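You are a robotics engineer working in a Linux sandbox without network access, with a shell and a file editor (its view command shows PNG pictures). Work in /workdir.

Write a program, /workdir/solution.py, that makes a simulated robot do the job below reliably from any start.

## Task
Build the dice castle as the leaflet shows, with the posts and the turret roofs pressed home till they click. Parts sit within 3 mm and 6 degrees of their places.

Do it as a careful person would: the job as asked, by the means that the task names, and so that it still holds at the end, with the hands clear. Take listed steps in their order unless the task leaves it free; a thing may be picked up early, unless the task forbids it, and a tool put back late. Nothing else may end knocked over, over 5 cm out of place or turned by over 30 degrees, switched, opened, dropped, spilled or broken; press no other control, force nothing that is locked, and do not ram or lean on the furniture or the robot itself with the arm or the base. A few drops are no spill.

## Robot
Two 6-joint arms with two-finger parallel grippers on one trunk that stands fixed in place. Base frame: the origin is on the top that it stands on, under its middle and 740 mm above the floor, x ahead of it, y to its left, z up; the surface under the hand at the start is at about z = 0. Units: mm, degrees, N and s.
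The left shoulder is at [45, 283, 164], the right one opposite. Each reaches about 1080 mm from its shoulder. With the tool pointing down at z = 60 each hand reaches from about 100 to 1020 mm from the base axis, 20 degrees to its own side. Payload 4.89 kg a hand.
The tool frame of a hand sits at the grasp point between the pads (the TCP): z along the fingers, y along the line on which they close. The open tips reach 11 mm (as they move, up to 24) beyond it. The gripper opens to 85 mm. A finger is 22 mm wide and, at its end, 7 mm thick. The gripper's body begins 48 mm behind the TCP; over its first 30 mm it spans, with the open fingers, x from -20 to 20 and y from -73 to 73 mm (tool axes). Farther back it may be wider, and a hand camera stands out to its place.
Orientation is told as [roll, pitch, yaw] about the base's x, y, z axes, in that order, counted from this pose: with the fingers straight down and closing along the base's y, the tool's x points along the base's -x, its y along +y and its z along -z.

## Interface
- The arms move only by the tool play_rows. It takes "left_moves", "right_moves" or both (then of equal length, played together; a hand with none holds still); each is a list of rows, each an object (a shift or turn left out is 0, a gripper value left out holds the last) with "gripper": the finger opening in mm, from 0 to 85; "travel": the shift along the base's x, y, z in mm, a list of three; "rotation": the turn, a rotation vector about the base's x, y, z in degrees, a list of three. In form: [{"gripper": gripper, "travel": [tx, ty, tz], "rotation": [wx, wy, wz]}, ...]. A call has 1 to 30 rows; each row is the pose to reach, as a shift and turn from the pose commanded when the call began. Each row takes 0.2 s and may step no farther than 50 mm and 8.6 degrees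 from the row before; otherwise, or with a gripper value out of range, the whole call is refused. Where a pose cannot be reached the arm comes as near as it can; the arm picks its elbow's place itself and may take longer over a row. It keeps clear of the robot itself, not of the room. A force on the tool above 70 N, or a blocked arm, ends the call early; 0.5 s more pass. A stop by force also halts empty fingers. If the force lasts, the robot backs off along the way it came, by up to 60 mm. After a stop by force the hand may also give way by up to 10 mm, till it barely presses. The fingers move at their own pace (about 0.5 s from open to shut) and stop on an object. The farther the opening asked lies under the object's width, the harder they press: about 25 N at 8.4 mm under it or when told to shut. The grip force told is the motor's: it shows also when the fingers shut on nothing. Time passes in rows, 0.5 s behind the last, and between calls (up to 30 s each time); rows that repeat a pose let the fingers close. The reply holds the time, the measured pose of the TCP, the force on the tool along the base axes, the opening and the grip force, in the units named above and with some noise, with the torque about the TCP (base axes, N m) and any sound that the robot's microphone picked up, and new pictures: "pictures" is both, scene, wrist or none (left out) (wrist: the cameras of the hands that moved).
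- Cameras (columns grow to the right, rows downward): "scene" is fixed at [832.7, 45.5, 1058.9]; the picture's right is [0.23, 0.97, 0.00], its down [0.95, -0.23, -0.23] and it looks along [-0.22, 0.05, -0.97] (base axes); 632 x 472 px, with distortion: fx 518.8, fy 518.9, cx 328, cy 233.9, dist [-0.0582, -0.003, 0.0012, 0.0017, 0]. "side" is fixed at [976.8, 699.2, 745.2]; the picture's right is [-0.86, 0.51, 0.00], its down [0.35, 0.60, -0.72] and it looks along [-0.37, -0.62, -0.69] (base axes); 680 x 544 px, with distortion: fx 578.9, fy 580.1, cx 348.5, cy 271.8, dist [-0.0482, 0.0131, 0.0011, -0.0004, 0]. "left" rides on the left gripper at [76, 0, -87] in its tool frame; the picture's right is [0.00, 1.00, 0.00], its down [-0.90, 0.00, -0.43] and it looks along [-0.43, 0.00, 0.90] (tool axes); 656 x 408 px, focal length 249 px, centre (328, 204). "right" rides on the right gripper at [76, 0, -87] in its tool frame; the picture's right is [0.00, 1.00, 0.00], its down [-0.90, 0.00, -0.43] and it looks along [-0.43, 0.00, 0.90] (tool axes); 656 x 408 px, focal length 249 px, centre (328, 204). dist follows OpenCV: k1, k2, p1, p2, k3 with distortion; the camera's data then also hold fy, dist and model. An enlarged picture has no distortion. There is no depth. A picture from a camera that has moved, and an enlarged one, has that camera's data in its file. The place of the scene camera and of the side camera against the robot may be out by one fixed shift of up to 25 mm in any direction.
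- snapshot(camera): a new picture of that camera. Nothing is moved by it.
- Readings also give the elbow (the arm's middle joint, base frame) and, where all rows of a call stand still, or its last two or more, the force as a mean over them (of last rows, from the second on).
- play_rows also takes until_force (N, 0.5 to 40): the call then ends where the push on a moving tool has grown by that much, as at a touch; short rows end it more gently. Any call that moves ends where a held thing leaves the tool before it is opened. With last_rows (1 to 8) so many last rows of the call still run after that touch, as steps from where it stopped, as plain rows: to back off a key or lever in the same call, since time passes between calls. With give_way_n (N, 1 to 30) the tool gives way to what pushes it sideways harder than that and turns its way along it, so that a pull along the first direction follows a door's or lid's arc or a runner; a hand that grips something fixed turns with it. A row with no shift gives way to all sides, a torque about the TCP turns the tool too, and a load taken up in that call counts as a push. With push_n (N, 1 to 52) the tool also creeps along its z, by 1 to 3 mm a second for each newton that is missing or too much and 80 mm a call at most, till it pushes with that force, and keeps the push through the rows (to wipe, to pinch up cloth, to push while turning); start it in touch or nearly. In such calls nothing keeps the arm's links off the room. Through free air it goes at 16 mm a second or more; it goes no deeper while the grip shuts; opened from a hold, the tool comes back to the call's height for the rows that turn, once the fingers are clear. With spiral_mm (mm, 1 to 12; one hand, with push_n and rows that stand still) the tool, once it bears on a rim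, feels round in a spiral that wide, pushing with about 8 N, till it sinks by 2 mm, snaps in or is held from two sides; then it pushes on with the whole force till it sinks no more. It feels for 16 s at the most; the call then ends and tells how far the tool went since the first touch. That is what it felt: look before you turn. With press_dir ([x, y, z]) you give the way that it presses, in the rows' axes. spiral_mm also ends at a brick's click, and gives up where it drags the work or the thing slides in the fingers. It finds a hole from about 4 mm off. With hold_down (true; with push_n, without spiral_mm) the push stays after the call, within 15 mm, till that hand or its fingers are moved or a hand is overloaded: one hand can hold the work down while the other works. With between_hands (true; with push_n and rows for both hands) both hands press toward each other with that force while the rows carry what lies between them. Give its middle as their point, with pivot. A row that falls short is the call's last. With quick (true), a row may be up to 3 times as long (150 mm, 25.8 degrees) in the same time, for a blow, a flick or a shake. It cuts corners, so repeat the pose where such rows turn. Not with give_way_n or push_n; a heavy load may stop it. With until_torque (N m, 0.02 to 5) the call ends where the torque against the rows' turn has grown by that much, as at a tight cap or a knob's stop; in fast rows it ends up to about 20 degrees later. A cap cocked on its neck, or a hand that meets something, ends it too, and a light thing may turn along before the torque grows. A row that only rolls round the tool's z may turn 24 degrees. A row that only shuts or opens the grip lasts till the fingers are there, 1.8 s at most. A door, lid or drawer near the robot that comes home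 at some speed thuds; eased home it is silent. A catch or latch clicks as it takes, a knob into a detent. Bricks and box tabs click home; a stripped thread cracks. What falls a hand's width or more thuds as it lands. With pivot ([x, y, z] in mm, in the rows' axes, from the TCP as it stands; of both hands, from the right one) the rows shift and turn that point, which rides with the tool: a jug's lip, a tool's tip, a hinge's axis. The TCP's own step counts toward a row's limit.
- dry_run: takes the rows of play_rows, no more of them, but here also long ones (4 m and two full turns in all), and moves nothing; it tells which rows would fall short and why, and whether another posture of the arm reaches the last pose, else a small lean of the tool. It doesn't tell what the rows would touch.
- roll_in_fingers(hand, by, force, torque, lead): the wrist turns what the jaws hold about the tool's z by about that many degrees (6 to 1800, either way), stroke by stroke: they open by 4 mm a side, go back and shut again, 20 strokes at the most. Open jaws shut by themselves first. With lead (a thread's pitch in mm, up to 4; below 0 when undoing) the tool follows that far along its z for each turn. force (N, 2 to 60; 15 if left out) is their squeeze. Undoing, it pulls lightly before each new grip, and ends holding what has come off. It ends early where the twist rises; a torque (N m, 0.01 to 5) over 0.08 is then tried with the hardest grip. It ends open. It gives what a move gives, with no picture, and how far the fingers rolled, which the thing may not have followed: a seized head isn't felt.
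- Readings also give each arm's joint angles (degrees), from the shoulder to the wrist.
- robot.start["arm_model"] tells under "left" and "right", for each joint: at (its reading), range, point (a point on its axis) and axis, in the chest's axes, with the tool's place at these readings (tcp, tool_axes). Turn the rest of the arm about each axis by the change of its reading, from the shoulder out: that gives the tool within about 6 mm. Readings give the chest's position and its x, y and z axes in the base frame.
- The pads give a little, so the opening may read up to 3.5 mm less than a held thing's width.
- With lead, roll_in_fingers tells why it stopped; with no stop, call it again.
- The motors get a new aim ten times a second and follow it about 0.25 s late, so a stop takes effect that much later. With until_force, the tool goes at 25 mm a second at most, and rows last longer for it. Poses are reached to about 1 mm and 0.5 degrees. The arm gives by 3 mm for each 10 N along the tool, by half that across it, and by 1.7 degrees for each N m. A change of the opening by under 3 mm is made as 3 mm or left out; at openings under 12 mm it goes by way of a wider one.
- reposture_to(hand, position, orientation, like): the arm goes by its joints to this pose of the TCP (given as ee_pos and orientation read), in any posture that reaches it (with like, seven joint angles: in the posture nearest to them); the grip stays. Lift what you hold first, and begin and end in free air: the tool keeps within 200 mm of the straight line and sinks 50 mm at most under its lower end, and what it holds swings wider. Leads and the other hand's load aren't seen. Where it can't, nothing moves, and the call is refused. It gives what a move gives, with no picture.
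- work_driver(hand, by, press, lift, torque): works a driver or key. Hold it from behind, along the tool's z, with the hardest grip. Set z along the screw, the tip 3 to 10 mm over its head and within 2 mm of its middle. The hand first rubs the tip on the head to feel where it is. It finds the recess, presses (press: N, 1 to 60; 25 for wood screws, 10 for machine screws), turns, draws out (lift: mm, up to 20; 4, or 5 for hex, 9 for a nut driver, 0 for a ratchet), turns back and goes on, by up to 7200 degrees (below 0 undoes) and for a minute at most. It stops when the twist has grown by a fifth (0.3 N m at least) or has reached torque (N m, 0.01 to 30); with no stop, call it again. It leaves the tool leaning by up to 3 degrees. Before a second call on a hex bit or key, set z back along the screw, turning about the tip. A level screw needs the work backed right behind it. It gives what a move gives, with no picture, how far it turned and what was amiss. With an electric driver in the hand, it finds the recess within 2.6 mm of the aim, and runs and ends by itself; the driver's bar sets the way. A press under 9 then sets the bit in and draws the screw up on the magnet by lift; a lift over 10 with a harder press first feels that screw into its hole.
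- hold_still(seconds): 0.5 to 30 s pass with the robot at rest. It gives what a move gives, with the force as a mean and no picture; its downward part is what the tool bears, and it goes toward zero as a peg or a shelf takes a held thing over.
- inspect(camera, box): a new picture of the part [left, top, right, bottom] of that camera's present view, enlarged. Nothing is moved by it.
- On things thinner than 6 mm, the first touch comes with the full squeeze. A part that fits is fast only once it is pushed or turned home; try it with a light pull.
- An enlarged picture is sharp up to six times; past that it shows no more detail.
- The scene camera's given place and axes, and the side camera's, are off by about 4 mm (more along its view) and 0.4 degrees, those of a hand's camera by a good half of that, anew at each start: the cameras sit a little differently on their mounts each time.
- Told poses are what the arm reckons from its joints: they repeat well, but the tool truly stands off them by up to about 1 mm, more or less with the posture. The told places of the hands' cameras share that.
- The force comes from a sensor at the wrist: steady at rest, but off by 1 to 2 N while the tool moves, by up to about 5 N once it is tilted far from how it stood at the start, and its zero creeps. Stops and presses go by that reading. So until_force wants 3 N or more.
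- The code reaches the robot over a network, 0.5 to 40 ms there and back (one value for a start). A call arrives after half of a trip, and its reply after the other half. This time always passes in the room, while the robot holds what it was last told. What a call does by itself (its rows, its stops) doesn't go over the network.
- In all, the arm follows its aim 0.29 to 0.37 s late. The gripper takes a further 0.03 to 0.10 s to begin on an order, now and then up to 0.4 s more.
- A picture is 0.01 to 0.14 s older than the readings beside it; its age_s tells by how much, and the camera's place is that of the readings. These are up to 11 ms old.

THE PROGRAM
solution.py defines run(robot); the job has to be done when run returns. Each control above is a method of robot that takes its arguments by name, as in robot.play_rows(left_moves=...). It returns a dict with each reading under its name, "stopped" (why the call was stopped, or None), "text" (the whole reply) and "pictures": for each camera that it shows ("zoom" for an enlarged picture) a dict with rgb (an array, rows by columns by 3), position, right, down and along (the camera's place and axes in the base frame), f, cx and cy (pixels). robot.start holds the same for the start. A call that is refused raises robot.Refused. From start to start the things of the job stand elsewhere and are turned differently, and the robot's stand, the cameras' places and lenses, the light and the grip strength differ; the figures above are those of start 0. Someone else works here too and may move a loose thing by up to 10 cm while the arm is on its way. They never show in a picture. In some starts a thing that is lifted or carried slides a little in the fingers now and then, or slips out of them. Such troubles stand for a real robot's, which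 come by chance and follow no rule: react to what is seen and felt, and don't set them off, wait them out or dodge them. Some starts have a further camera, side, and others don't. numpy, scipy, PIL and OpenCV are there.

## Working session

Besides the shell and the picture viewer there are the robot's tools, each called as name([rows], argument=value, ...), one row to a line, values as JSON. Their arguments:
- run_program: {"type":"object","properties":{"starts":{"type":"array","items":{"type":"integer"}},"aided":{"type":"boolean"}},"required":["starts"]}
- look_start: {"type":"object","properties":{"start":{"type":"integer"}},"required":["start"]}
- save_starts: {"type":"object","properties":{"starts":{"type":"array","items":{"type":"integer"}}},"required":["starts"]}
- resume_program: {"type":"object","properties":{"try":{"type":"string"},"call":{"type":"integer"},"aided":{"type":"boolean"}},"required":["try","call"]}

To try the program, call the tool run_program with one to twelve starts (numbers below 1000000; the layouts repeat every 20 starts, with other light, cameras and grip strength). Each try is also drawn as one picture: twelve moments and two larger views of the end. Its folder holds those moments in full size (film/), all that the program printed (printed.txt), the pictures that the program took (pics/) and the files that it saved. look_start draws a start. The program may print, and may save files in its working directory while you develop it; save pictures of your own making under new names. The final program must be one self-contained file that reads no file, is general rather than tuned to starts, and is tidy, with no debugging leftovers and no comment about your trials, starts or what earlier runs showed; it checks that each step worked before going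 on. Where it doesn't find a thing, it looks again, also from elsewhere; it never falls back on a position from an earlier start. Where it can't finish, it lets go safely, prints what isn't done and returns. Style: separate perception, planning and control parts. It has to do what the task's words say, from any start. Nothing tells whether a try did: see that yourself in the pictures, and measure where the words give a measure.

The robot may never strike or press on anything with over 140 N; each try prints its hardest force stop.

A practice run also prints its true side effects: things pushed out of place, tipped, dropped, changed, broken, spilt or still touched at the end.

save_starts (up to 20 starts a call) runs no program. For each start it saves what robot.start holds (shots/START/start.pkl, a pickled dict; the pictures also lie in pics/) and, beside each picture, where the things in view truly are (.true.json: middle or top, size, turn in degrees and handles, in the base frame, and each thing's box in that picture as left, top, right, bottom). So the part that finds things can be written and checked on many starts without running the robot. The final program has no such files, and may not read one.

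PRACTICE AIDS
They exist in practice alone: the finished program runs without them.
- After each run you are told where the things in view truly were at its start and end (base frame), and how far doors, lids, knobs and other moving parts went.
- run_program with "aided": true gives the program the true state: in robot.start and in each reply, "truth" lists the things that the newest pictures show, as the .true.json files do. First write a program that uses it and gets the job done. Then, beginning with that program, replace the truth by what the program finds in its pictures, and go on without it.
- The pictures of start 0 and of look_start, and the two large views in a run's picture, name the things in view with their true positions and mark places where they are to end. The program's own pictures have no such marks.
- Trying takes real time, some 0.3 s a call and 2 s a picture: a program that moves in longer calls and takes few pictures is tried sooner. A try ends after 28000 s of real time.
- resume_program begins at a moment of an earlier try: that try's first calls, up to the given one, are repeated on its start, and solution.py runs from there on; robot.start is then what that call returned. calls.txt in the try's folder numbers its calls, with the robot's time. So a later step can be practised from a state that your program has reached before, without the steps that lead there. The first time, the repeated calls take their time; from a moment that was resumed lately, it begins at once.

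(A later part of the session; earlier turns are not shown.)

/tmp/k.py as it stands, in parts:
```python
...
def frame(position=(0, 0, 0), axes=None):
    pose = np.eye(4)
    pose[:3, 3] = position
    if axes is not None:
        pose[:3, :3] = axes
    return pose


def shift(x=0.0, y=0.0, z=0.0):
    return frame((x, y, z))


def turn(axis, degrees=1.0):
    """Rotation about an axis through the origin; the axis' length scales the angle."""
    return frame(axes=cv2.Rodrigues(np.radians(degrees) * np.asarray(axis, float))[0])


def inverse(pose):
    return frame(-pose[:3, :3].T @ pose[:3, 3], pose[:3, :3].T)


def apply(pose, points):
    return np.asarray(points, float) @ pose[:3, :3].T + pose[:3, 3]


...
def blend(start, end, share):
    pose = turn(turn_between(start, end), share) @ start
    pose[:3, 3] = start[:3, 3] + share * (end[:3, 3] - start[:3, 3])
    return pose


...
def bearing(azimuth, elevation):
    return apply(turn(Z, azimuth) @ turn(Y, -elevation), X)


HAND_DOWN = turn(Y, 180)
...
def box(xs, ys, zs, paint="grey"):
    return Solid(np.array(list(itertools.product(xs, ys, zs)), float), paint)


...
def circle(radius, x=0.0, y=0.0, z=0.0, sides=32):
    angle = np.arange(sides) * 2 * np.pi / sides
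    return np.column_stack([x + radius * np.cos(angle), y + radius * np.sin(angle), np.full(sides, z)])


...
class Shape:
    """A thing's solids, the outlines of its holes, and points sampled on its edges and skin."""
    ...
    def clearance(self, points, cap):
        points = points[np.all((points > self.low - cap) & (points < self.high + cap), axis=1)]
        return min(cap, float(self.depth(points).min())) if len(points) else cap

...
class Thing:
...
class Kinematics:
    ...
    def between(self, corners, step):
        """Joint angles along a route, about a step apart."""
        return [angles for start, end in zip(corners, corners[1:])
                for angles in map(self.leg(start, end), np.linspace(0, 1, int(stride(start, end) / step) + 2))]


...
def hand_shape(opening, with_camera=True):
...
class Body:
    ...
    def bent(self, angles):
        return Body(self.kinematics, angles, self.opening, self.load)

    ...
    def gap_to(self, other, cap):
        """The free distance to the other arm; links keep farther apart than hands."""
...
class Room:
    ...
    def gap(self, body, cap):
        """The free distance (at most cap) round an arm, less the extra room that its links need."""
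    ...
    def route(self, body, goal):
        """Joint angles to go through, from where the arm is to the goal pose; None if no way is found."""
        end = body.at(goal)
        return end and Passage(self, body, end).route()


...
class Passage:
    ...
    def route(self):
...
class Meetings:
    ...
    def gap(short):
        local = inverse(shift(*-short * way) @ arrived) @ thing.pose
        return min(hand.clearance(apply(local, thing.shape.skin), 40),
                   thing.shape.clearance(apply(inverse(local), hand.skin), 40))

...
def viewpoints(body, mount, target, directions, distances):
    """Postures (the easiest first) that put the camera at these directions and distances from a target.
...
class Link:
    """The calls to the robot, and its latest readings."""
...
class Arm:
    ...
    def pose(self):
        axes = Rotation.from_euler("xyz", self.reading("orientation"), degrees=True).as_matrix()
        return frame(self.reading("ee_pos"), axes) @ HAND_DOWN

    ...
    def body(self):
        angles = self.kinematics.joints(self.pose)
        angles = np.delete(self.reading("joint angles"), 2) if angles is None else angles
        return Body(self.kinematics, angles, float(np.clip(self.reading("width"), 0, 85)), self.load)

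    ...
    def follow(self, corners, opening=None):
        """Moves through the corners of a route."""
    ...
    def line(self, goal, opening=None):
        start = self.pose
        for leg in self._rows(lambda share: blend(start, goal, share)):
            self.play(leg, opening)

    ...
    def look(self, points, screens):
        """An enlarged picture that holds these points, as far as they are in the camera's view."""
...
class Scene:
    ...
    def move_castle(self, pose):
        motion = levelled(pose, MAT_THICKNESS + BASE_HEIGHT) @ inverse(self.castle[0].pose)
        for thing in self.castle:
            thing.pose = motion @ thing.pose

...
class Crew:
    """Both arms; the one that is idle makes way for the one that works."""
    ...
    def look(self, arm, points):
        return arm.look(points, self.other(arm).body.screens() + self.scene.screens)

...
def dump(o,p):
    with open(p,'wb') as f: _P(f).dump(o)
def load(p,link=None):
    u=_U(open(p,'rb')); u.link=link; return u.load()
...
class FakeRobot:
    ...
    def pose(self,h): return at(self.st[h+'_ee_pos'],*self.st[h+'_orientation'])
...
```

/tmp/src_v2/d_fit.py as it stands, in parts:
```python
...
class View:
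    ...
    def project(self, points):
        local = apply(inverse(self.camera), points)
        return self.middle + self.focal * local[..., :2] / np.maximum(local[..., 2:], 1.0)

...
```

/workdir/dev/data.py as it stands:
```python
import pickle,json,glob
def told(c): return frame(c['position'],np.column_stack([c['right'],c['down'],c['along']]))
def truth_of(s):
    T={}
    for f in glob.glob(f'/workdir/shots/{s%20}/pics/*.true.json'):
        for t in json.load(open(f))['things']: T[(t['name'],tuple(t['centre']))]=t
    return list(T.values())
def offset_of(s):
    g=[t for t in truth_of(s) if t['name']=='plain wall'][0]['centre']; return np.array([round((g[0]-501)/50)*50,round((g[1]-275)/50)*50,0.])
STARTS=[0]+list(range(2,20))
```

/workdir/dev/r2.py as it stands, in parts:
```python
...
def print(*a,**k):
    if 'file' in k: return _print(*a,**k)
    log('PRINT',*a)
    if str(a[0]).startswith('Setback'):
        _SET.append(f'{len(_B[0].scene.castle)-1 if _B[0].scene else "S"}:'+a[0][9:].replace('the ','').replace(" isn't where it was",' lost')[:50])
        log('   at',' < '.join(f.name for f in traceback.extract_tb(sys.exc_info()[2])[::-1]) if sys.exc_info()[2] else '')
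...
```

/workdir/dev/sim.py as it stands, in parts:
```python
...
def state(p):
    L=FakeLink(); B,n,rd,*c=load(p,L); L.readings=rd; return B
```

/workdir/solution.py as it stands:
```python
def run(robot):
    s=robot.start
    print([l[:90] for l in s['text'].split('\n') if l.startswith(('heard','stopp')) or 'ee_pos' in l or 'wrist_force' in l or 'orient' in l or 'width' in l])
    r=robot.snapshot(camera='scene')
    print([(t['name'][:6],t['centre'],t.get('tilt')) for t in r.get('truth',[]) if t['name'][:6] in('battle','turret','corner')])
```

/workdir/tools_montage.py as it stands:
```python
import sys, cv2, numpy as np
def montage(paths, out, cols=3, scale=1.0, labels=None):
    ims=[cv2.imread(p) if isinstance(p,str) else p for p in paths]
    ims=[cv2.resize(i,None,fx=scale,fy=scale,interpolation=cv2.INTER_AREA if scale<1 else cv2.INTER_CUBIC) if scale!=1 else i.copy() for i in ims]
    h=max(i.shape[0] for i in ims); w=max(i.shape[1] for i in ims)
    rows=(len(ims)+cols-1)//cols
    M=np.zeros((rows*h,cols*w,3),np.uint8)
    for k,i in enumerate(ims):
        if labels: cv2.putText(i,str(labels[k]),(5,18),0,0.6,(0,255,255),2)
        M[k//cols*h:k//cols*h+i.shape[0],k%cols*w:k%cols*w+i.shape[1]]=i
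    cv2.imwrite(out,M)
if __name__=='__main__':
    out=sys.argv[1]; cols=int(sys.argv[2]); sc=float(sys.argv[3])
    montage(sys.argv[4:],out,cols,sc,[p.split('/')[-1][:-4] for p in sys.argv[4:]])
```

resume_program(try="057_start94", call=459, aided=true)

```text
start 94: the program ran to its end; ended at 1083 s after 1 calls; force stops 0; side effects: tower roof0 is still touched; picture: runs/062_start94/film.png
truly, at the start (base frame, mm): dice ramp middle [716.0, -195.0, 26.0], turned -92.0 degrees; battlement ring middle [403.0, -199.0, 16.0], turned -72.0 degrees; gate wall middle [501.0, 175.0, 56.0], turned 90.0 degrees; plain wall middle [501.0, 275.0, 56.0], turned 90.0 degrees; window wall middle [530.0, 359.0, 62.0], turned -180.0 degrees; window wall middle [530.0, 419.0, 62.0], turned -180.0 degrees; orange baffle middle [612.0, 354.0, 27.0], turned 6.0 degrees; yellow baffle middle [631.0, 285.0, 58.0], turned 90.0 degrees; banner middle [730.0, 185.0, 44.0], turned 90.0 degrees; banner middle [730.0, 285.0, 44.0], turned 90.0 degrees; corner post middle [500.0, -95.0, 71.0], turned 90.0 degrees; corner post middle [500.0, -160.0, 71.0], turned 90.0 degrees; corner post middle [500.0, -225.0, 71.0], turned 90.0 degrees; corner post middle [500.0, -290.0, 71.0], turned 90.0 degrees; turret roof middle [498.0, 16.0, 14.0], turned 177.0 degrees; turret roof middle [535.0, -244.0, 14.0], turned -74.0 degrees
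truly, at the end (base frame, mm): dice ramp middle [583.0, 35.0, 29.0], turned 90.0 degrees; battlement ring middle [584.0, 35.0, 145.0], turned 0.0 degrees; gate wall middle [619.0, 35.0, 70.0], turned 90.0 degrees; plain wall middle [547.0, 35.0, 70.0], turned 90.0 degrees; window wall middle [583.0, -1.0, 76.0], turned -179.0 degrees; window wall middle [583.0, 71.0, 76.0], turned -180.0 degrees; orange baffle middle [602.0, 35.0, 98.0], turned 90.0 degrees; yellow baffle middle [564.0, 34.0, 109.0], turned 90.0 degrees; banner middle [730.0, 185.0, 44.0], turned 90.0 degrees; banner middle [730.0, 285.0, 44.0], turned 90.0 degrees; corner post middle [547.0, -1.0, 75.0], turned 91.0 degrees; corner post middle [547.0, 71.0, 75.0], turned 90.0 degrees; corner post middle [619.0, 71.0, 75.0], turned 90.0 degrees; corner post middle [619.0, -1.0, 75.0], turned 91.0 degrees; turret roof middle [498.0, 15.0, 40.0], turned 170.0 degrees; turret roof middle [548.0, 71.0, 167.0], turned 128.0 degrees
['left_ee_pos: [499.6, 17.1, 59.0]', 'left_orientation: [-1.6, -9.9, 22.0]', 'left_wrist_force: [0.0, 0.2, 0.3]', 'left_width: 24.4', 'right_ee_pos: [615.9, -408.0, 276.5]', 'right_orientation: [0.1, -0.1, 0.0]', 'right_wrist_force: [-0.8, 1.5, -0.5]', 'right_width: 38.0']
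[('battle', [584.0, 35.0, 145.0], 0), ('corner', [547.0, -1.0, 75.0], 0), ('corner', [547.0, 71.0, 75.0], 0), ('corner', [619.0, 71.0, 75.0], 0), ('corner', [619.0, -1.0, 75.0], 0), ('turret', [498.0, 15.0, 40.0], 115), ('turret', [548.0, 71.0, 167.0], 0)]
```

resume_program(try="057_start94", call=460, aided=true)

```text
start 94: the program ran to its end; ended at 1090 s after 1 calls; force stops 0; side effects: tower roof0 is still touched; picture: runs/063_start94/film.png
truly, at the start (base frame, mm): dice ramp middle [716.0, -195.0, 26.0], turned -92.0 degrees; battlement ring middle [403.0, -199.0, 16.0], turned -72.0 degrees; gate wall middle [501.0, 175.0, 56.0], turned 90.0 degrees; plain wall middle [501.0, 275.0, 56.0], turned 90.0 degrees; window wall middle [530.0, 359.0, 62.0], turned -180.0 degrees; window wall middle [530.0, 419.0, 62.0], turned -180.0 degrees; orange baffle middle [612.0, 354.0, 27.0], turned 6.0 degrees; yellow baffle middle [631.0, 285.0, 58.0], turned 90.0 degrees; banner middle [730.0, 185.0, 44.0], turned 90.0 degrees; banner middle [730.0, 285.0, 44.0], turned 90.0 degrees; corner post middle [500.0, -95.0, 71.0], turned 90.0 degrees; corner post middle [500.0, -160.0, 71.0], turned 90.0 degrees; corner post middle [500.0, -225.0, 71.0], turned 90.0 degrees; corner post middle [500.0, -290.0, 71.0], turned 90.0 degrees; turret roof middle [498.0, 16.0, 14.0], turned 177.0 degrees; turret roof middle [535.0, -244.0, 14.0], turned -74.0 degrees
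truly, at the end (base frame, mm): dice ramp middle [583.0, 35.0, 29.0], turned 90.0 degrees; battlement ring middle [584.0, 30.0, 150.0], turned 0.0 degrees; gate wall middle [619.0, 36.0, 70.0], turned 90.0 degrees; plain wall middle [547.0, 35.0, 70.0], turned 90.0 degrees; window wall middle [583.0, -3.0, 76.0], turned -180.0 degrees; window wall middle [583.0, 71.0, 76.0], turned -180.0 degrees; orange baffle middle [603.0, 36.0, 98.0], turned 90.0 degrees; yellow baffle middle [564.0, 35.0, 109.0], turned 90.0 degrees; banner middle [730.0, 185.0, 44.0], turned 90.0 degrees; banner middle [730.0, 285.0, 44.0], turned 90.0 degrees; corner post middle [547.0, -3.0, 76.0], turned 90.0 degrees; corner post middle [547.0, 71.0, 76.0], turned 89.0 degrees; corner post middle [619.0, 71.0, 75.0], turned 90.0 degrees; corner post middle [619.0, -3.0, 76.0], turned 89.0 degrees; turret roof middle [618.0, -121.0, 39.0], turned -163.0 degrees; turret roof middle [548.0, 64.0, 175.0], turned 128.0 degrees
['left_ee_pos: [618.8, -119.1, 58.3]', 'left_orientation: [0.3, -10.6, 44.9]', 'left_wrist_force: [-0.6, 0.1, 0.8]', 'left_width: 24.4', 'right_ee_pos: [615.9, -407.9, 276.4]', 'right_orientation: [0.0, -0.1, 0.0]', 'right_wrist_force: [-1.0, 1.1, -0.2]', 'right_width: 38.0', 'heard: pop, pop, pop']
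[('battle', [584.0, 30.0, 150.0], 6), ('corner', [547.0, -3.0, 76.0], 1), ('corner', [547.0, 71.0, 76.0], 0), ('corner', [619.0, 71.0, 75.0], 0), ('corner', [619.0, -3.0, 76.0], 2), ('turret', [618.0, -121.0, 39.0], 116), ('turret', [548.0, 64.0, 175.0], 6)]
```

```bash
cd /workdir; cat dev/sim.py dev/build.sh dev/mk.sh; ls runs/058_start94 | head -30; tail -5 runs/058_start94/log.txt | cut -c1-200; cat dev/trace.py | head -60
```

```text
# offline kinematic harness
exec(open('/tmp/k.py').read())
np.set_printoptions(suppress=True,linewidth=200,precision=1)
class FakeLink:
    def __init__(s): s.readings=None; s.clicks=0; s.n=0
    def call(s,name,**a):
        r=dict(s.readings); r['stopped']=None; s.n+=1
        for side in('left','right'):
            rows=a.get(side+'_moves')
            if rows:
                r[side+'_ee_pos']=list(np.add(r[side+'_ee_pos'],rows[-1]['travel']))
                R=Rotation.from_rotvec(rows[-1].get('rotation',[0,0,0]),degrees=True)*Rotation.from_euler('xyz',r[side+'_orientation'],degrees=True)
                r[side+'_orientation']=list(R.as_euler('xyz',degrees=True))
                for row in rows:
                    if 'gripper' in row: r[side+'_width']=row['gripper']
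        s.readings=r; return r
def state(p):
    L=FakeLink(); B,n,rd,*c=load(p,L); L.readings=rd; return B
cd /workdir; (cat src/*.py; sed "s#open('log.txt','a')#sys.stdout#" dev/hooks.py; cat dev/data.py dev/dbg2.py) > /tmp/k.py
cd /workdir; cat src/*.py dev/hooks.py "$@" > solution.py; python3 -m py_compile solution.py && rm -rf __pycache__
calls.txt
film
film.png
fit001.jpg
fit002.jpg
fit003.jpg
fit004.jpg
fit005.jpg
fit006.jpg
fit007.jpg
fit008.jpg
fit009.jpg
fit010.jpg
fit011.jpg
fit012.jpg
fit013.jpg
fit014.jpg
fit015.jpg
fit016.jpg
fit017.jpg
fit018.jpg
fit019.jpg
fit020.jpg
fit021.jpg
fit022.jpg
fit023.jpg
fit024.jpg
fit025.jpg
fit026.jpg
fit027.jpg
[  726]       nudge [-0.5   0.29 -5.35] pos[618.8, -1.4, 206.1] F[ 0.8 -1.  22.8] T[-0.13, -0.01, 0.02]
[  728]       nudge [ 1.81 -1.04 15.45] pos[619.0, -1.3, 209.4] F[-0.1 -0.6 -0.5] T[-0.07, 0.0, 0.0]
[  729]   AFTER [('battle', [583.0, 35.0, 145.0], 0), ('turret', [620.0, 0.0, 167.0], 0)]
[  729]    truth-model [1.3 1.5 0.4] tilt 0 turn None clicks 7
[  729] STATE 15 call 461 t 1081.2

# ---- dev tracing: logs calls, fits and truth; saves states for resume_program ----
import traceback
exec(open('/workdir/dev/dbg2.py').read().split('def survey_views')[0])
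_N=[0]; _PIC=[0]; _TRUTH=[None]; _ON=[True]
NAMES={'dice ramp':'ramp','battlement ring':'ring','corner post':'post','turret roof':'roof'}
_ocall=Link.call
def _call(self,name,**a):
    _N[0]+=1
    try: r=_ocall(self,name,**a)
    except Setback as e:
        log('REFUSED',name,e); raise
    if r.get('truth'): _TRUTH[0]=r['truth']
    if name!='inspect':
        side='left' if 'left_moves' in a else 'right'
        opts={k:v for k,v in a.items() if not k.endswith('_moves')}
        extra=[l for l in r['text'].split('\n') if not l.startswith(('left_','right_','t:','chest','left joints','right joints')) and l.strip()]
        if opts or extra:
            log(f"  #{_N[0]} t{r.get('t')} {side[0]} {opts} pos{r.get(side+'_ee_pos')} F{r.get(side+'_wrist_force')} w{r.get(side+'_width')}",' / '.join(extra).replace('the force on the tool changed by as much as was asked','TOUCH').split('; the commanded pose')[0][:260],r.get('sound',r.get('sounds','')))
    return r
Link.call=_call
_ofit=Fit.__init__
def _fit(self,group,unc,views,others=(),*a,**k):
    _ofit(self,group,unc,views,others,*a,**k)
    who=sys._getframe(1).f_code.co_name
    if who in('_sightings','find_leaflet','calibrate','_place_leaflet') or not _ON[0]: return
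    g=[tuple(m) for m in group]; shape=g[0][0]
    name=next((v.name for v in _NAMED.values() if isinstance(v,Kind) and (v.shape is shape or v.rests[-1][1] is shape)),'?')
    c=apply(self.pose,shape.centre); tw=twist_between(g[0][1],self.pose,apply(g[0][1],shape.centre))
    if name=='base' and len(views)==1 and unc[0,0]<1.5: 
        log(f"    own sup{self.support:.2f} d{np.round(tw,1)}"); return
    _PIC[0]+=1
    sd=np.sqrt(np.diag(self.covariance))
    log(f"   fit{_PIC[0]} {who} {name} v{len(views)} sup{self.support:.2f} d{np.round(tw,1)} sd{np.round(sd,1)}")
    if len(views)<=3:
        moved=[(s,self.motion@p) for s,p in g]
        ims=[overlay(v,moved+[tuple(o) for o in others if np.linalg.norm(apply(tuple(o)[1],tuple(o)[0].centre)-c)<130]) for v in views]
        cv2.imwrite(f'fit{_PIC[0]:03d}.jpg',np.hstack(ims),[1,80])
Fit.__init__=_fit
def save_state(B,label):
    dump((B,_N[0],{k:v for k,v in B.crew.link.readings.items() if k not in('pictures','truth')},B.crew.link.clicks),f'state_{label}.pkl'); log(f'STATE {label} call {_N[0]} t {B.crew.link.readings["t"]}')
def builder_for(robot):
    if robot.start['t']>0:
        B,n,*more=load(open('/workdir/dev/resume.txt').read().strip(),Link(robot)); _N[0]=n
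        B.crew.link.clicks=more[1] if more else B.scene.clicks_due
        B.fitter.__dict__.setdefault('silent',0); B.scene.__dict__.setdefault("origins",B.fetcher.__dict__.get("origins",[]))
        return B,True
    return Builder(robot),False
def truth_near(thing):
    c=[t for t in _TRUTH[0] or [] if NAMES.get(t['name'],t['name'])==thing.kind.name]
    if not c: return None
    t=min(c,key=lambda t:np.linalg.norm(t['centre']-thing.centre))
    return f"truth-model {np.round(t['centre']-thing.centre,1)} tilt {t.get('tilt')} turn {t.get('turn')}"
np.set_printoptions(suppress=True,linewidth=200)
```

```bash
cd /workdir; sh dev/build.sh; cat > /tmp/t94.py <<'E'
exec(open('/workdir/dev/sim.py').read())
B=state('/workdir/runs/058_start94/state_15.pkl'); crew=B.crew; sc=B.scene
print([ (t.kind.name,np.round(t.centre)) for t in sc.loose], len(sc.castle))
r=crew.link.readings
r['left_ee_pos']=[499.6,17.1,59.0]; r['left_orientation']=[-1.6,-9.9,22.0]; r['left_width']=24.4
r['right_ee_pos']=[615.9,-408.0,276.5]; r['right_orientation']=[0.1,-0.1,0]; r['right_width']=38
arm=crew.arms['left']
roof=[t for t in sc.loose if t.kind.name=='roof'][0]; sc.loose.remove(roof)
arm.load=Thing(roof.kind, inverse(arm.pose)@shift(z=25)@roof.pose)
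goal=frame([618.8,-119.1,58.3],Rotation.from_euler('xyz',[0.3,-10.6,44.9],degrees=True).as_matrix())@HAND_DOWN
room=sc.room(); body=arm.body
cs=room.route(body,goal)
for c in cs:
    b=body.bent(c); print(np.round(b.tool[:3,3]), 'gap',round(room.gap(b,40),1),'low',round(b.lowest))
def tg(b):
    return min(shape.clearance(apply(inverse(pose), room.tower), 60) for shape,pose in b.solids)
for a in arm.kinematics.between(cs,16):
    b=body.bent(a); print(np.round(b.tool[:3,3]), round(tg(b),1), round(room.gap(b,40),1))
E
python3 /tmp/t94.py
```

```text
[('banner', array([730., 184.,  44.])), ('banner', array([731., 285.,  44.])), ('roof', array([ 680., -122.,   14.]))] 16
[500.  17.  59.] gap 9.5 low 31
[ 473. -280.  405.] gap 32.3 low 373
[ 619. -119.   58.] gap 26.0 low 25
[500.  17.  59.] 9.5 9.5
[503.   7.  66.] 8.8 8.8
[505.  -3.  72.] 10.7 10.7
[508. -12.  79.] 10.9 10.9
[510. -22.  87.] 12.5 12.5
[512. -32.  94.] 15.5 15.5
[514. -42. 102.] 18.0 18.0
[516. -51. 110.] 20.3 20.3
[518. -61. 118.] 23.5 23.5
[519. -71. 126.] 27.0 27.0
[520. -80. 134.] 31.0 31.0
[521. -89. 143.] 35.5 35.5
[522. -99. 152.] 40.6 40
[ 522. -108.  161.] 46.0 40
[ 523. -117.  170.] 51.5 40
[ 523. -126.  179.] 57.4 40
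[ 523. -135.  189.] 60 40
[ 522. -144.  198.] 60 40
[ 522. -152.  208.] 60 40
[ 521. -161.  218.] 60 40
[ 520. -169.  228.] 60 40
[ 519. -177.  238.] 60 40
[ 517. -185.  249.] 60 40
[ 515. -193.  259.] 60 40
[ 514. -201.  270.] 60 39.6
[ 511. -209.  281.] 60 38.9
[ 509. -216.  292.] 60 38.2
[ 506. -223.  303.] 60 37.5
[ 504. -230.  314.] 60 36.8
[ 501. -237.  325.] 60 36.2
[ 497. -244.  336.] 60 35.6
[ 494. -251.  347.] 60 35.0
[ 490. -257.  359.] 60 34.4
[ 486. -263.  370.] 60 33.8
[ 482. -269.  382.] 60 33.3
[ 478. -274.  394.] 60 32.8
[ 473. -280.  405.] 60 32.3
[ 473. -280.  405.] 60 32.3
[ 479. -278.  395.] 60 32.9
[ 486. -276.  384.] 60 33.4
[ 492. -275.  374.] 60 33.9
[ 498. -272.  363.] 60 34.5
[ 504. -270.  353.] 60 35.0
[ 510. -268.  342.] 60 35.6
[ 515. -265.  332.] 60 36.1
[ 521. -262.  321.] 60 36.7
[ 526. -259.  311.] 60 37.3
[ 531. -256.  301.] 60 37.9
[ 536. -252.  290.] 60 38.4
[ 541. -249.  280.] 60 39.0
[ 546. -245.  270.] 60 39.6
[ 550. -241.  260.] 60 40
[ 555. -237.  250.] 60 40
[ 559. -233.  240.] 60 40
[ 563. -228.  230.] 60 40
[ 567. -224.  221.] 60 40
[ 571. -219.  211.] 60 40
[ 575. -214.  202.] 60 40
[ 578. -210.  192.] 60 40
[ 582. -205.  183.] 60 40
[ 585. -199.  174.] 60 40
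[ 588. -194.  165.] 60 40
[ 591. -189.  156.] 60 40
[ 594. -183.  147.] 60 40
[ 597. -178.  138.] 60 40
[ 599. -172.  129.] 60 40
[ 602. -167.  121.] 60 40
[ 604. -161.  113.] 58.0 40
[ 607. -155.  105.] 55.2 40
[ 609. -149.   96.] 53.7 40
[ 611. -143.   89.] 50.6 40
[ 613. -137.   81.] 47.1 40
[ 615. -131.   73.] 44.8 40
[ 617. -125.   66.] 40.7 34.4
[ 619. -119.   58.] 38.8 26.0
```

```bash
cd /workdir; cat > /tmp/t94b.py <<'E'
exec(open('/tmp/t94.py').read().split("cs=room.route")[0])
def tg(b):
    return min(shape.clearance(apply(inverse(pose), room.tower), 60) for shape,pose in b.solids)
base=sc.castle[0].pose.copy(); print(np.round(base[:3,3],1))
print('tower z',room.tower[:,2].max(), [ (t.kind.name,np.round(apply(t.pose,t.shape.vertices)[:,2].max())) for t in sc.castle[-6:]])
rng=np.random.default_rng(1)
for k in range(8):
    sc.move_castle(shift(*rng.normal(0,1.2,2),0)@base); room=sc.room()
    cs=room.route(body,goal)
    L=crew.link; rows=[]
    arm.play=lambda poses,opening=None: rows.extend(poses)
    arm.follow(cs)
    # lagged
    out=[]
    for tau in (0.01,0.15,0.3):
        cur=arm.pose; prev=arm.pose; m=(99,None)
        for p in rows+[rows[-1]]*3:
            for s in (0.25,0.5,0.75,1):
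                aim=blend(prev,p,s); cur=blend(cur,aim,1-np.exp(-0.05/tau))
                b=body.at(cur)
                if b and tg(b)<m[0]: m=(round(tg(b),1),np.round(cur[:3,3]))
            prev=p
        out.append(m)
    print([np.round(body.bent(c).tool[:3,3]).tolist() for c in cs],len(rows),out)
E
python3 /tmp/t94b.py
```

```text
[('banner', array([730., 184.,  44.])), ('banner', array([731., 285.,  44.])), ('roof', array([ 680., -122.,   14.]))] 16
[582.7  34.6  20. ]
tower z 183.2000000000017 [('orange baffle', np.float64(131.0)), ('yellow baffle', np.float64(131.0)), ('ring', np.float64(157.0)), ('roof', np.float64(183.0)), ('roof', np.float64(183.0)), ('roof', np.float64(183.0))]
[[500.0, 17.0, 59.0], [473.0, -280.0, 405.0], [619.0, -119.0, 58.0]] 25 [(8.8, array([502.,   7.,  66.])), (8.7, array([503.,   6.,  66.])), (8.9, array([502.,   7.,  66.]))]
[[500.0, 17.0, 59.0], [473.0, -280.0, 405.0], [619.0, -119.0, 58.0]] 25 [(9.1, array([502.,   7.,  66.])), (8.8, array([503.,   6.,  66.])), (9.2, array([502.,   7.,  66.]))]
[[500.0, 17.0, 59.0], [473.0, -280.0, 405.0], [619.0, -119.0, 58.0]] 25 [(9.6, array([502.,   7.,  66.])), (9.3, array([503.,   6.,  66.])), (9.7, array([502.,   7.,  66.]))]
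[[500.0, 17.0, 59.0], [493.0, -48.0, 99.0], [547.0, -112.0, 207.0], [619.0, -119.0, 58.0]] 23 [(8.7, array([500.,   6.,  65.])), (9.1, array([500.,   8.,  64.])), (9.1, array([500.,   6.,  65.]))]
[[500.0, 17.0, 59.0], [459.0, -198.0, 362.0], [619.0, -119.0, 58.0]] 22 [(10.6, array([501.,  11.,  64.])), (10.0, array([500.,  16.,  60.])), (10.0, array([500.,  17.,  59.]))]
[[500.0, 17.0, 59.0], [459.0, -198.0, 362.0], [619.0, -119.0, 58.0]] 22 [(10.4, array([501.,  11.,  64.])), (9.8, array([500.,  16.,  60.])), (9.8, array([500.,  17.,  59.]))]
[[500.0, 17.0, 59.0], [473.0, -280.0, 405.0], [619.0, -119.0, 58.0]] 25 [(7.9, array([502.,   7.,  66.])), (7.7, array([503.,   6.,  66.])), (8.0, array([502.,   7.,  66.]))]
[[500.0, 17.0, 59.0], [473.0, -280.0, 405.0], [619.0, -119.0, 58.0]] 25 [(8.0, array([502.,   7.,  66.])), (7.7, array([503.,   6.,  66.])), (8.1, array([502.,   7.,  66.]))]
```

```bash
cd /workdir; cat > /tmp/t94c.py <<'E'
exec(open('/tmp/t94.py').read().split("cs=room.route")[0])
cs=room.route(body,goal)
for a in arm.kinematics.between(cs,16)[:9]:
    b=body.bent(a); shape,pose=b.solids[0]; P=apply(inverse(pose),room.tower)
    P=P[np.linalg.norm(P[:,:2],axis=1)<110]
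    d=np.array([shape.clearance(p[None],40) for p in P]); i=np.argsort(d)[:1]
    low=P[(P[:,2]>-100)&(P[:,2]<-40)]; rr=np.hypot(low[:,0],low[:,1]); j=rr.argmin()
    print(np.round(b.tool[:3,3]), d[i].round(1), P[i].round(0), 'closest radial in -100..-40:', low[j].round(0), rr[j].round(0))
E
python3 /tmp/t94c.py; grep -n "def overlay" -A22 dev/dbg2.py | head -40
```

```text
[('banner', array([730., 184.,  44.])), ('banner', array([731., 285.,  44.])), ('roof', array([ 680., -122.,   14.]))] 16
[500.  17.  59.] [9.5] [[-30. -40. -15.]] closest radial in -100..-40: [-40. -25. -40.] 47.0
[503.   7.  66.] [8.8] [[-43. -26. -90.]] closest radial in -100..-40: [-41. -17. -41.] 44.0
[505.  -3.  72.] [10.7] [[-31. -21. -14.]] closest radial in -100..-40: [-38. -16. -53.] 41.0
[508. -12.  79.] [10.9] [[-48. -15. -86.]] closest radial in -100..-40: [-37.  -9. -47.] 38.0
[510. -22.  87.] [12.5] [[-51.  -9. -84.]] closest radial in -100..-40: [-37.  -3. -40.] 37.0
[512. -32.  94.] [15.5] [[-35.   7. -11.]] closest radial in -100..-40: [-39.   5. -42.] 40.0
[514. -42. 102.] [18.] [[-38.  16. -10.]] closest radial in -100..-40: [-42.   9. -56.] 43.0
[516. -51. 110.] [20.3] [[-40.  26.  -5.]] closest radial in -100..-40: [-45.  13. -49.] 47.0
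[518. -61. 118.] [23.5] [[-44.  35.  -3.]] closest radial in -100..-40: [-48.  22. -44.] 53.0
6:def overlay(view,items,gamma=.8,scale=1):
7-    items=[tuple(i) for i in items]
8-    im=np.uint8(255*(view.rgb[...,::-1]/255.)**gamma).copy()
9-    if scale!=1: im=cv2.resize(im,None,fx=scale,fy=scale,interpolation=cv2.INTER_CUBIC)
10-    for k,(shape,pose) in enumerate(items):
11-        m=EdgeMatches(shape,pose,view,[i for j,i in enumerate(items) if j!=k],3000)
12-        if m.count==0: continue
13-        m.search(5)
14-        ok=np.any((np.abs(m.offsets)<1.6)&(m.strength>.1),axis=1)
15-        for p,o in zip(m.pixels,ok): cv2.circle(im,tuple(int(round(((v+.5)*scale-.5)*16)) for v in p),8,(0,255,0) if o else (255,0,255),-1,cv2.LINE_AA,4)
16-    return im
17-def describe(P): return f"{np.round(P[:3,3],1)} rpy{np.round(Rotation.from_matrix(P[:3,:3]).as_euler('xyz',degrees=True),1)}"
18-COL=dict(brown=(19,69,139),red=(0,0,255),pale=(255,255,255),orange=(0,140,255),yellow=(0,220,220),blue=(255,0,0),grey=(128,128,128),felt=(255,0,255),mat=(0,120,0),wood=(140,140,0))
19-def classes(v): return np.uint8(np.clip(sum(v.paint(n)[...,None]*np.float32(c) for n,c in COL.items()),0,255)*(.5+.5*v.open_pixels[...,None]))
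20-def survey_views(s):
21-    L=pickle.load(open(f'/workdir/runs/007_start{s}/log.pkl','rb'))[:-1]
22-    mats={h:mat_colour([l['pic'] for l in L if l['cam']==h]) for h in('left','right')}
23-    V=[]
24-    for l in L:
25-        h=l['cam']; T=at(l['st'][h+'_ee_pos'],*l['st'][h+'_orientation'])
26-        v=View(l['pic'],told(l['pic']),mats[h],[(hand_shape(85,False),T)]); v.side=h; v.tool=T; V.append(v)
27-    return V
28-NAMES={'dice ramp':'ramp','battlement ring':'ring','corner post':'post','turret roof':'roof'}
```

```bash
cd /workdir; cat > dev/r11.py <<'E'

def run(robot):
    crew=Crew(Link(robot)); L,R=crew.arms['left'],crew.arms['right']
    L.line(shift(520,150,330)@HAND_DOWN,25)
    n=0
    for yaw in (0,90):
        L.line(shift(520,150,330)@turn(Z,yaw)@HAND_DOWN)
        target=apply(L.pose,(0,0,-90))
        for b in viewpoints(R.body,R.mount,target,[bearing(270,3)],(300,)):
            if b.gap_to(L.body,20)>=20 and b.lowest>150: break
        R.follow([R.body.angles,b.angles])
        v=R.look(apply(L.pose,np.array(list(itertools.product((-110,110),(-80,80),(-220,30))))),[])
        im=np.ascontiguousarray(np.uint8(255*(v.rgb[...,::-1]/255.)**.6)); im=cv2.resize(im,None,fx=2,fy=2,interpolation=cv2.INTER_CUBIC)
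        P=apply(L.pose,hand_shape(25).skin); px=v.project(P)
        for p in px: cv2.circle(im,(int(2*p[0]),int(2*p[1])),1,(0,255,0),-1)
        cv2.imwrite(f'hand{n}.png',im); n+=1
E
cat src/*.py dev/r11.py > solution.py; grep -n "def project" -A6 src/d_fit.py
```

```text
85:    def project(self, points):
86-        local = apply(inverse(self.camera), points)
87-        return self.middle + self.focal * local[..., :2] / np.maximum(local[..., 2:], 1.0)
88-
89-    def contains(self, pixels, border=0):
90-        return np.all((pixels >= border) & (pixels <= self.size - 1 - border), axis=-1)
91-
```

run_program(starts=[0], aided=true)

```text
start 0: the program ran to its end; ended at 12 s after 7 calls; force stops 0; side effects: none; picture: runs/064_start0/film.png
truly, at the start (base frame, mm): dice ramp middle [434.0, -144.0, 23.0], turned 9.0 degrees; battlement ring middle [401.0, -250.0, 16.0], turned 13.0 degrees; gate wall middle [501.0, 175.0, 56.0], turned 90.0 degrees; plain wall middle [501.0, 275.0, 56.0], turned 90.0 degrees; window wall middle [530.0, 359.0, 62.0], turned -180.0 degrees; window wall middle [530.0, 419.0, 62.0], turned -180.0 degrees; orange baffle middle [652.0, 442.0, 24.0], turned 105.0 degrees; yellow baffle middle [631.0, 285.0, 58.0], turned 90.0 degrees; banner middle [730.0, 185.0, 44.0], turned 90.0 degrees; banner middle [730.0, 285.0, 44.0], turned 90.0 degrees; corner post middle [500.0, -95.0, 71.0], turned 90.0 degrees; corner post middle [500.0, -160.0, 71.0], turned 90.0 degrees; corner post middle [500.0, -225.0, 71.0], turned 90.0 degrees; corner post middle [500.0, -290.0, 71.0], turned 90.0 degrees; turret roof middle [500.0, 29.0, 14.0], turned 161.0 degrees; turret roof middle [735.0, -108.0, 14.0], turned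 115.0 degrees
truly, at the end (base frame, mm): dice ramp middle [434.0, -144.0, 23.0], turned 9.0 degrees; battlement ring middle [401.0, -250.0, 16.0], turned 13.0 degrees; gate wall middle [501.0, 175.0, 56.0], turned 90.0 degrees; plain wall middle [501.0, 275.0, 56.0], turned 90.0 degrees; window wall middle [530.0, 359.0, 62.0], turned -180.0 degrees; window wall middle [530.0, 419.0, 62.0], turned -180.0 degrees; orange baffle middle [652.0, 442.0, 24.0], turned 105.0 degrees; yellow baffle middle [631.0, 285.0, 58.0], turned 90.0 degrees; banner middle [730.0, 185.0, 44.0], turned 90.0 degrees; banner middle [730.0, 285.0, 44.0], turned 90.0 degrees; corner post middle [500.0, -95.0, 71.0], turned 90.0 degrees; corner post middle [500.0, -160.0, 71.0], turned 90.0 degrees; corner post middle [500.0, -225.0, 71.0], turned 90.0 degrees; corner post middle [500.0, -290.0, 71.0], turned 90.0 degrees; turret roof middle [500.0, 29.0, 14.0], turned 161.0 degrees; turret roof middle [735.0, -108.0, 14.0], turned 115.0 degrees
```

```bash
cd /workdir; cat src/*.py > solution.py; python3 -c "
import cv2,numpy as np
a=[cv2.imread(f'runs/064_start0/hand{i}.png') for i in (0,1)]
cv2.imwrite('/tmp/m.png',np.vstack([x[:,250:1060] for x in a]))"
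```

```text
(no output)
```

View /tmp/m.png

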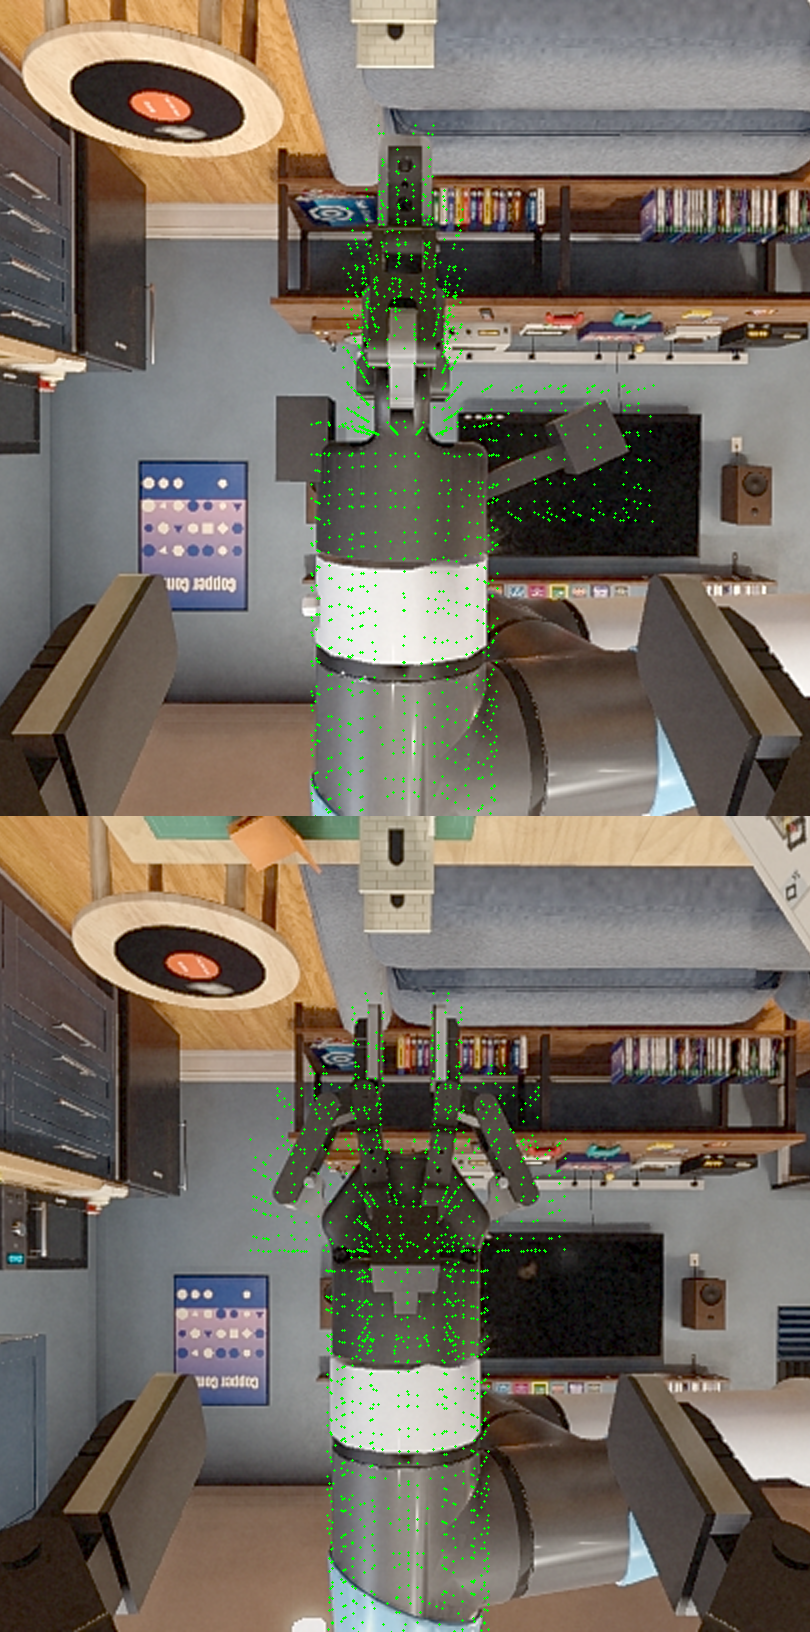

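```bash
cd /workdir; cat > dev/r11.py <<'E'

def run(robot):
    import pickle
    crew=Crew(Link(robot)); out=[]
    for a,b_,s in (('left','right',1),('right','left',-1)):
        L,R=crew.arms[a],crew.arms[b_]
        R.line(shift(520,-s*400,330)@HAND_DOWN)
        L.line(shift(520,s*150,330)@HAND_DOWN,85)
        for yaw in (0,-45*s,-90*s,90*s):
            L.line(shift(520,s*150,330)@turn(Z,yaw)@HAND_DOWN)
            target=apply(L.pose,(0,0,-90))
            for b in viewpoints(R.body,R.mount,target,[bearing(-90*s,0)],(300,)):
                if b.gap_to(L.body,20)>=20 and b.lowest>150: break
            R.follow([R.body.angles,b.angles])
            v=R.look(apply(L.pose,np.array(list(itertools.product((-100,100),(-60,60),(-170,0))))),[])
            out.append((v.rgb,inverse(L.pose)@v.camera,v.middle,v.focal))
        L.line(shift(520,s*150,330)@HAND_DOWN)
    pickle.dump(out,open('hands.pkl','wb'))
E
cat src/*.py dev/r11.py > solution.py
```

```text
(no output)
```

run_program(starts=[3], aided=true)

```text
start 3: the program ran to its end; ended at 58 s after 32 calls; force stops 0; side effects: none; picture: runs/065_start3/film.png
truly, at the start (base frame, mm): dice ramp middle [467.0, -16.0, 20.0], turned 10.0 degrees; battlement ring middle [733.0, -18.0, 19.0], turned -143.0 degrees; gate wall middle [551.0, 275.0, 56.0], turned 90.0 degrees; plain wall middle [551.0, 375.0, 56.0], turned 90.0 degrees; window wall middle [580.0, 459.0, 62.0], turned -180.0 degrees; window wall middle [580.0, 519.0, 62.0], turned -180.0 degrees; orange baffle middle [690.0, 544.0, 24.0], turned 70.0 degrees; yellow baffle middle [681.0, 385.0, 58.0], turned 90.0 degrees; banner middle [780.0, 285.0, 44.0], turned 90.0 degrees; banner middle [780.0, 385.0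, 44.0], turned 90.0 degrees; corner post middle [550.0, 5.0, 71.0], turned 90.0 degrees; corner post middle [550.0, -60.0, 71.0], turned 90.0 degrees; corner post middle [550.0, -125.0, 71.0], turned 90.0 degrees; corner post middle [550.0, -190.0, 71.0], turned 90.0 degrees; turret roof middle [444.0, -152.0, 8.0], turned 109.0 degrees; turret roof middle [584.0, -24.0, 14.0], turned -172.0 degrees
truly, at the end (base frame, mm): dice ramp middle [467.0, -16.0, 20.0], turned 10.0 degrees; battlement ring middle [733.0, -18.0, 19.0], turned -143.0 degrees; gate wall middle [551.0, 275.0, 56.0], turned 90.0 degrees; plain wall middle [551.0, 375.0, 56.0], turned 90.0 degrees; window wall middle [580.0, 459.0, 62.0], turned -180.0 degrees; window wall middle [580.0, 519.0, 62.0], turned -180.0 degrees; orange baffle middle [690.0, 544.0, 24.0], turned 70.0 degrees; yellow baffle middle [681.0, 385.0, 58.0], turned 90.0 degrees; banner middle [780.0, 285.0, 44.0], turned 90.0 degrees; banner middle [780.0, 385.0, 44.0], turned 90.0 degrees; corner post middle [550.0, 5.0, 71.0], turned 90.0 degrees; corner post middle [550.0, -60.0, 71.0], turned 90.0 degrees; corner post middle [550.0, -125.0, 71.0], turned 90.0 degrees; corner post middle [550.0, -190.0, 71.0], turned 90.0 degrees; turret roof middle [444.0, -152.0, 8.0], turned 109.0 degrees; turret roof middle [584.0, -24.0, 14.0], turned -172.0 degrees
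```

```bash
cd /workdir; cat src/*.py > solution.py; cat > /tmp/h.py <<'E'
exec(open('/tmp/k.py').read())
import pickle,glob
out=pickle.load(open(sorted(glob.glob('/workdir/runs/*/hands.pkl'))[-1],'rb'))
ims=[]
cand=box((-54,-28),(-17,17),(-122,-84))
S=Shape([cand])
for rgb,cam,mid,f in out:
    im=np.ascontiguousarray(np.uint8(255*(rgb[...,::-1]/255.)**.5))
    pr=lambda P:(lambda l:mid+f*l[:,:2]/l[:,2:])(apply(inverse(cam),P))
    for p in pr(S.vertices): cv2.circle(im,(int(p[0]),int(p[1])),2,(0,0,255),-1)
    ims.append(im[::-1,::-1][:,90:570])
cv2.imwrite('/tmp/m.png',np.vstack([np.hstack(ims[:4]),np.hstack(ims[4:])]))
E
python3 /tmp/h.py
```

```text
(no output)
```

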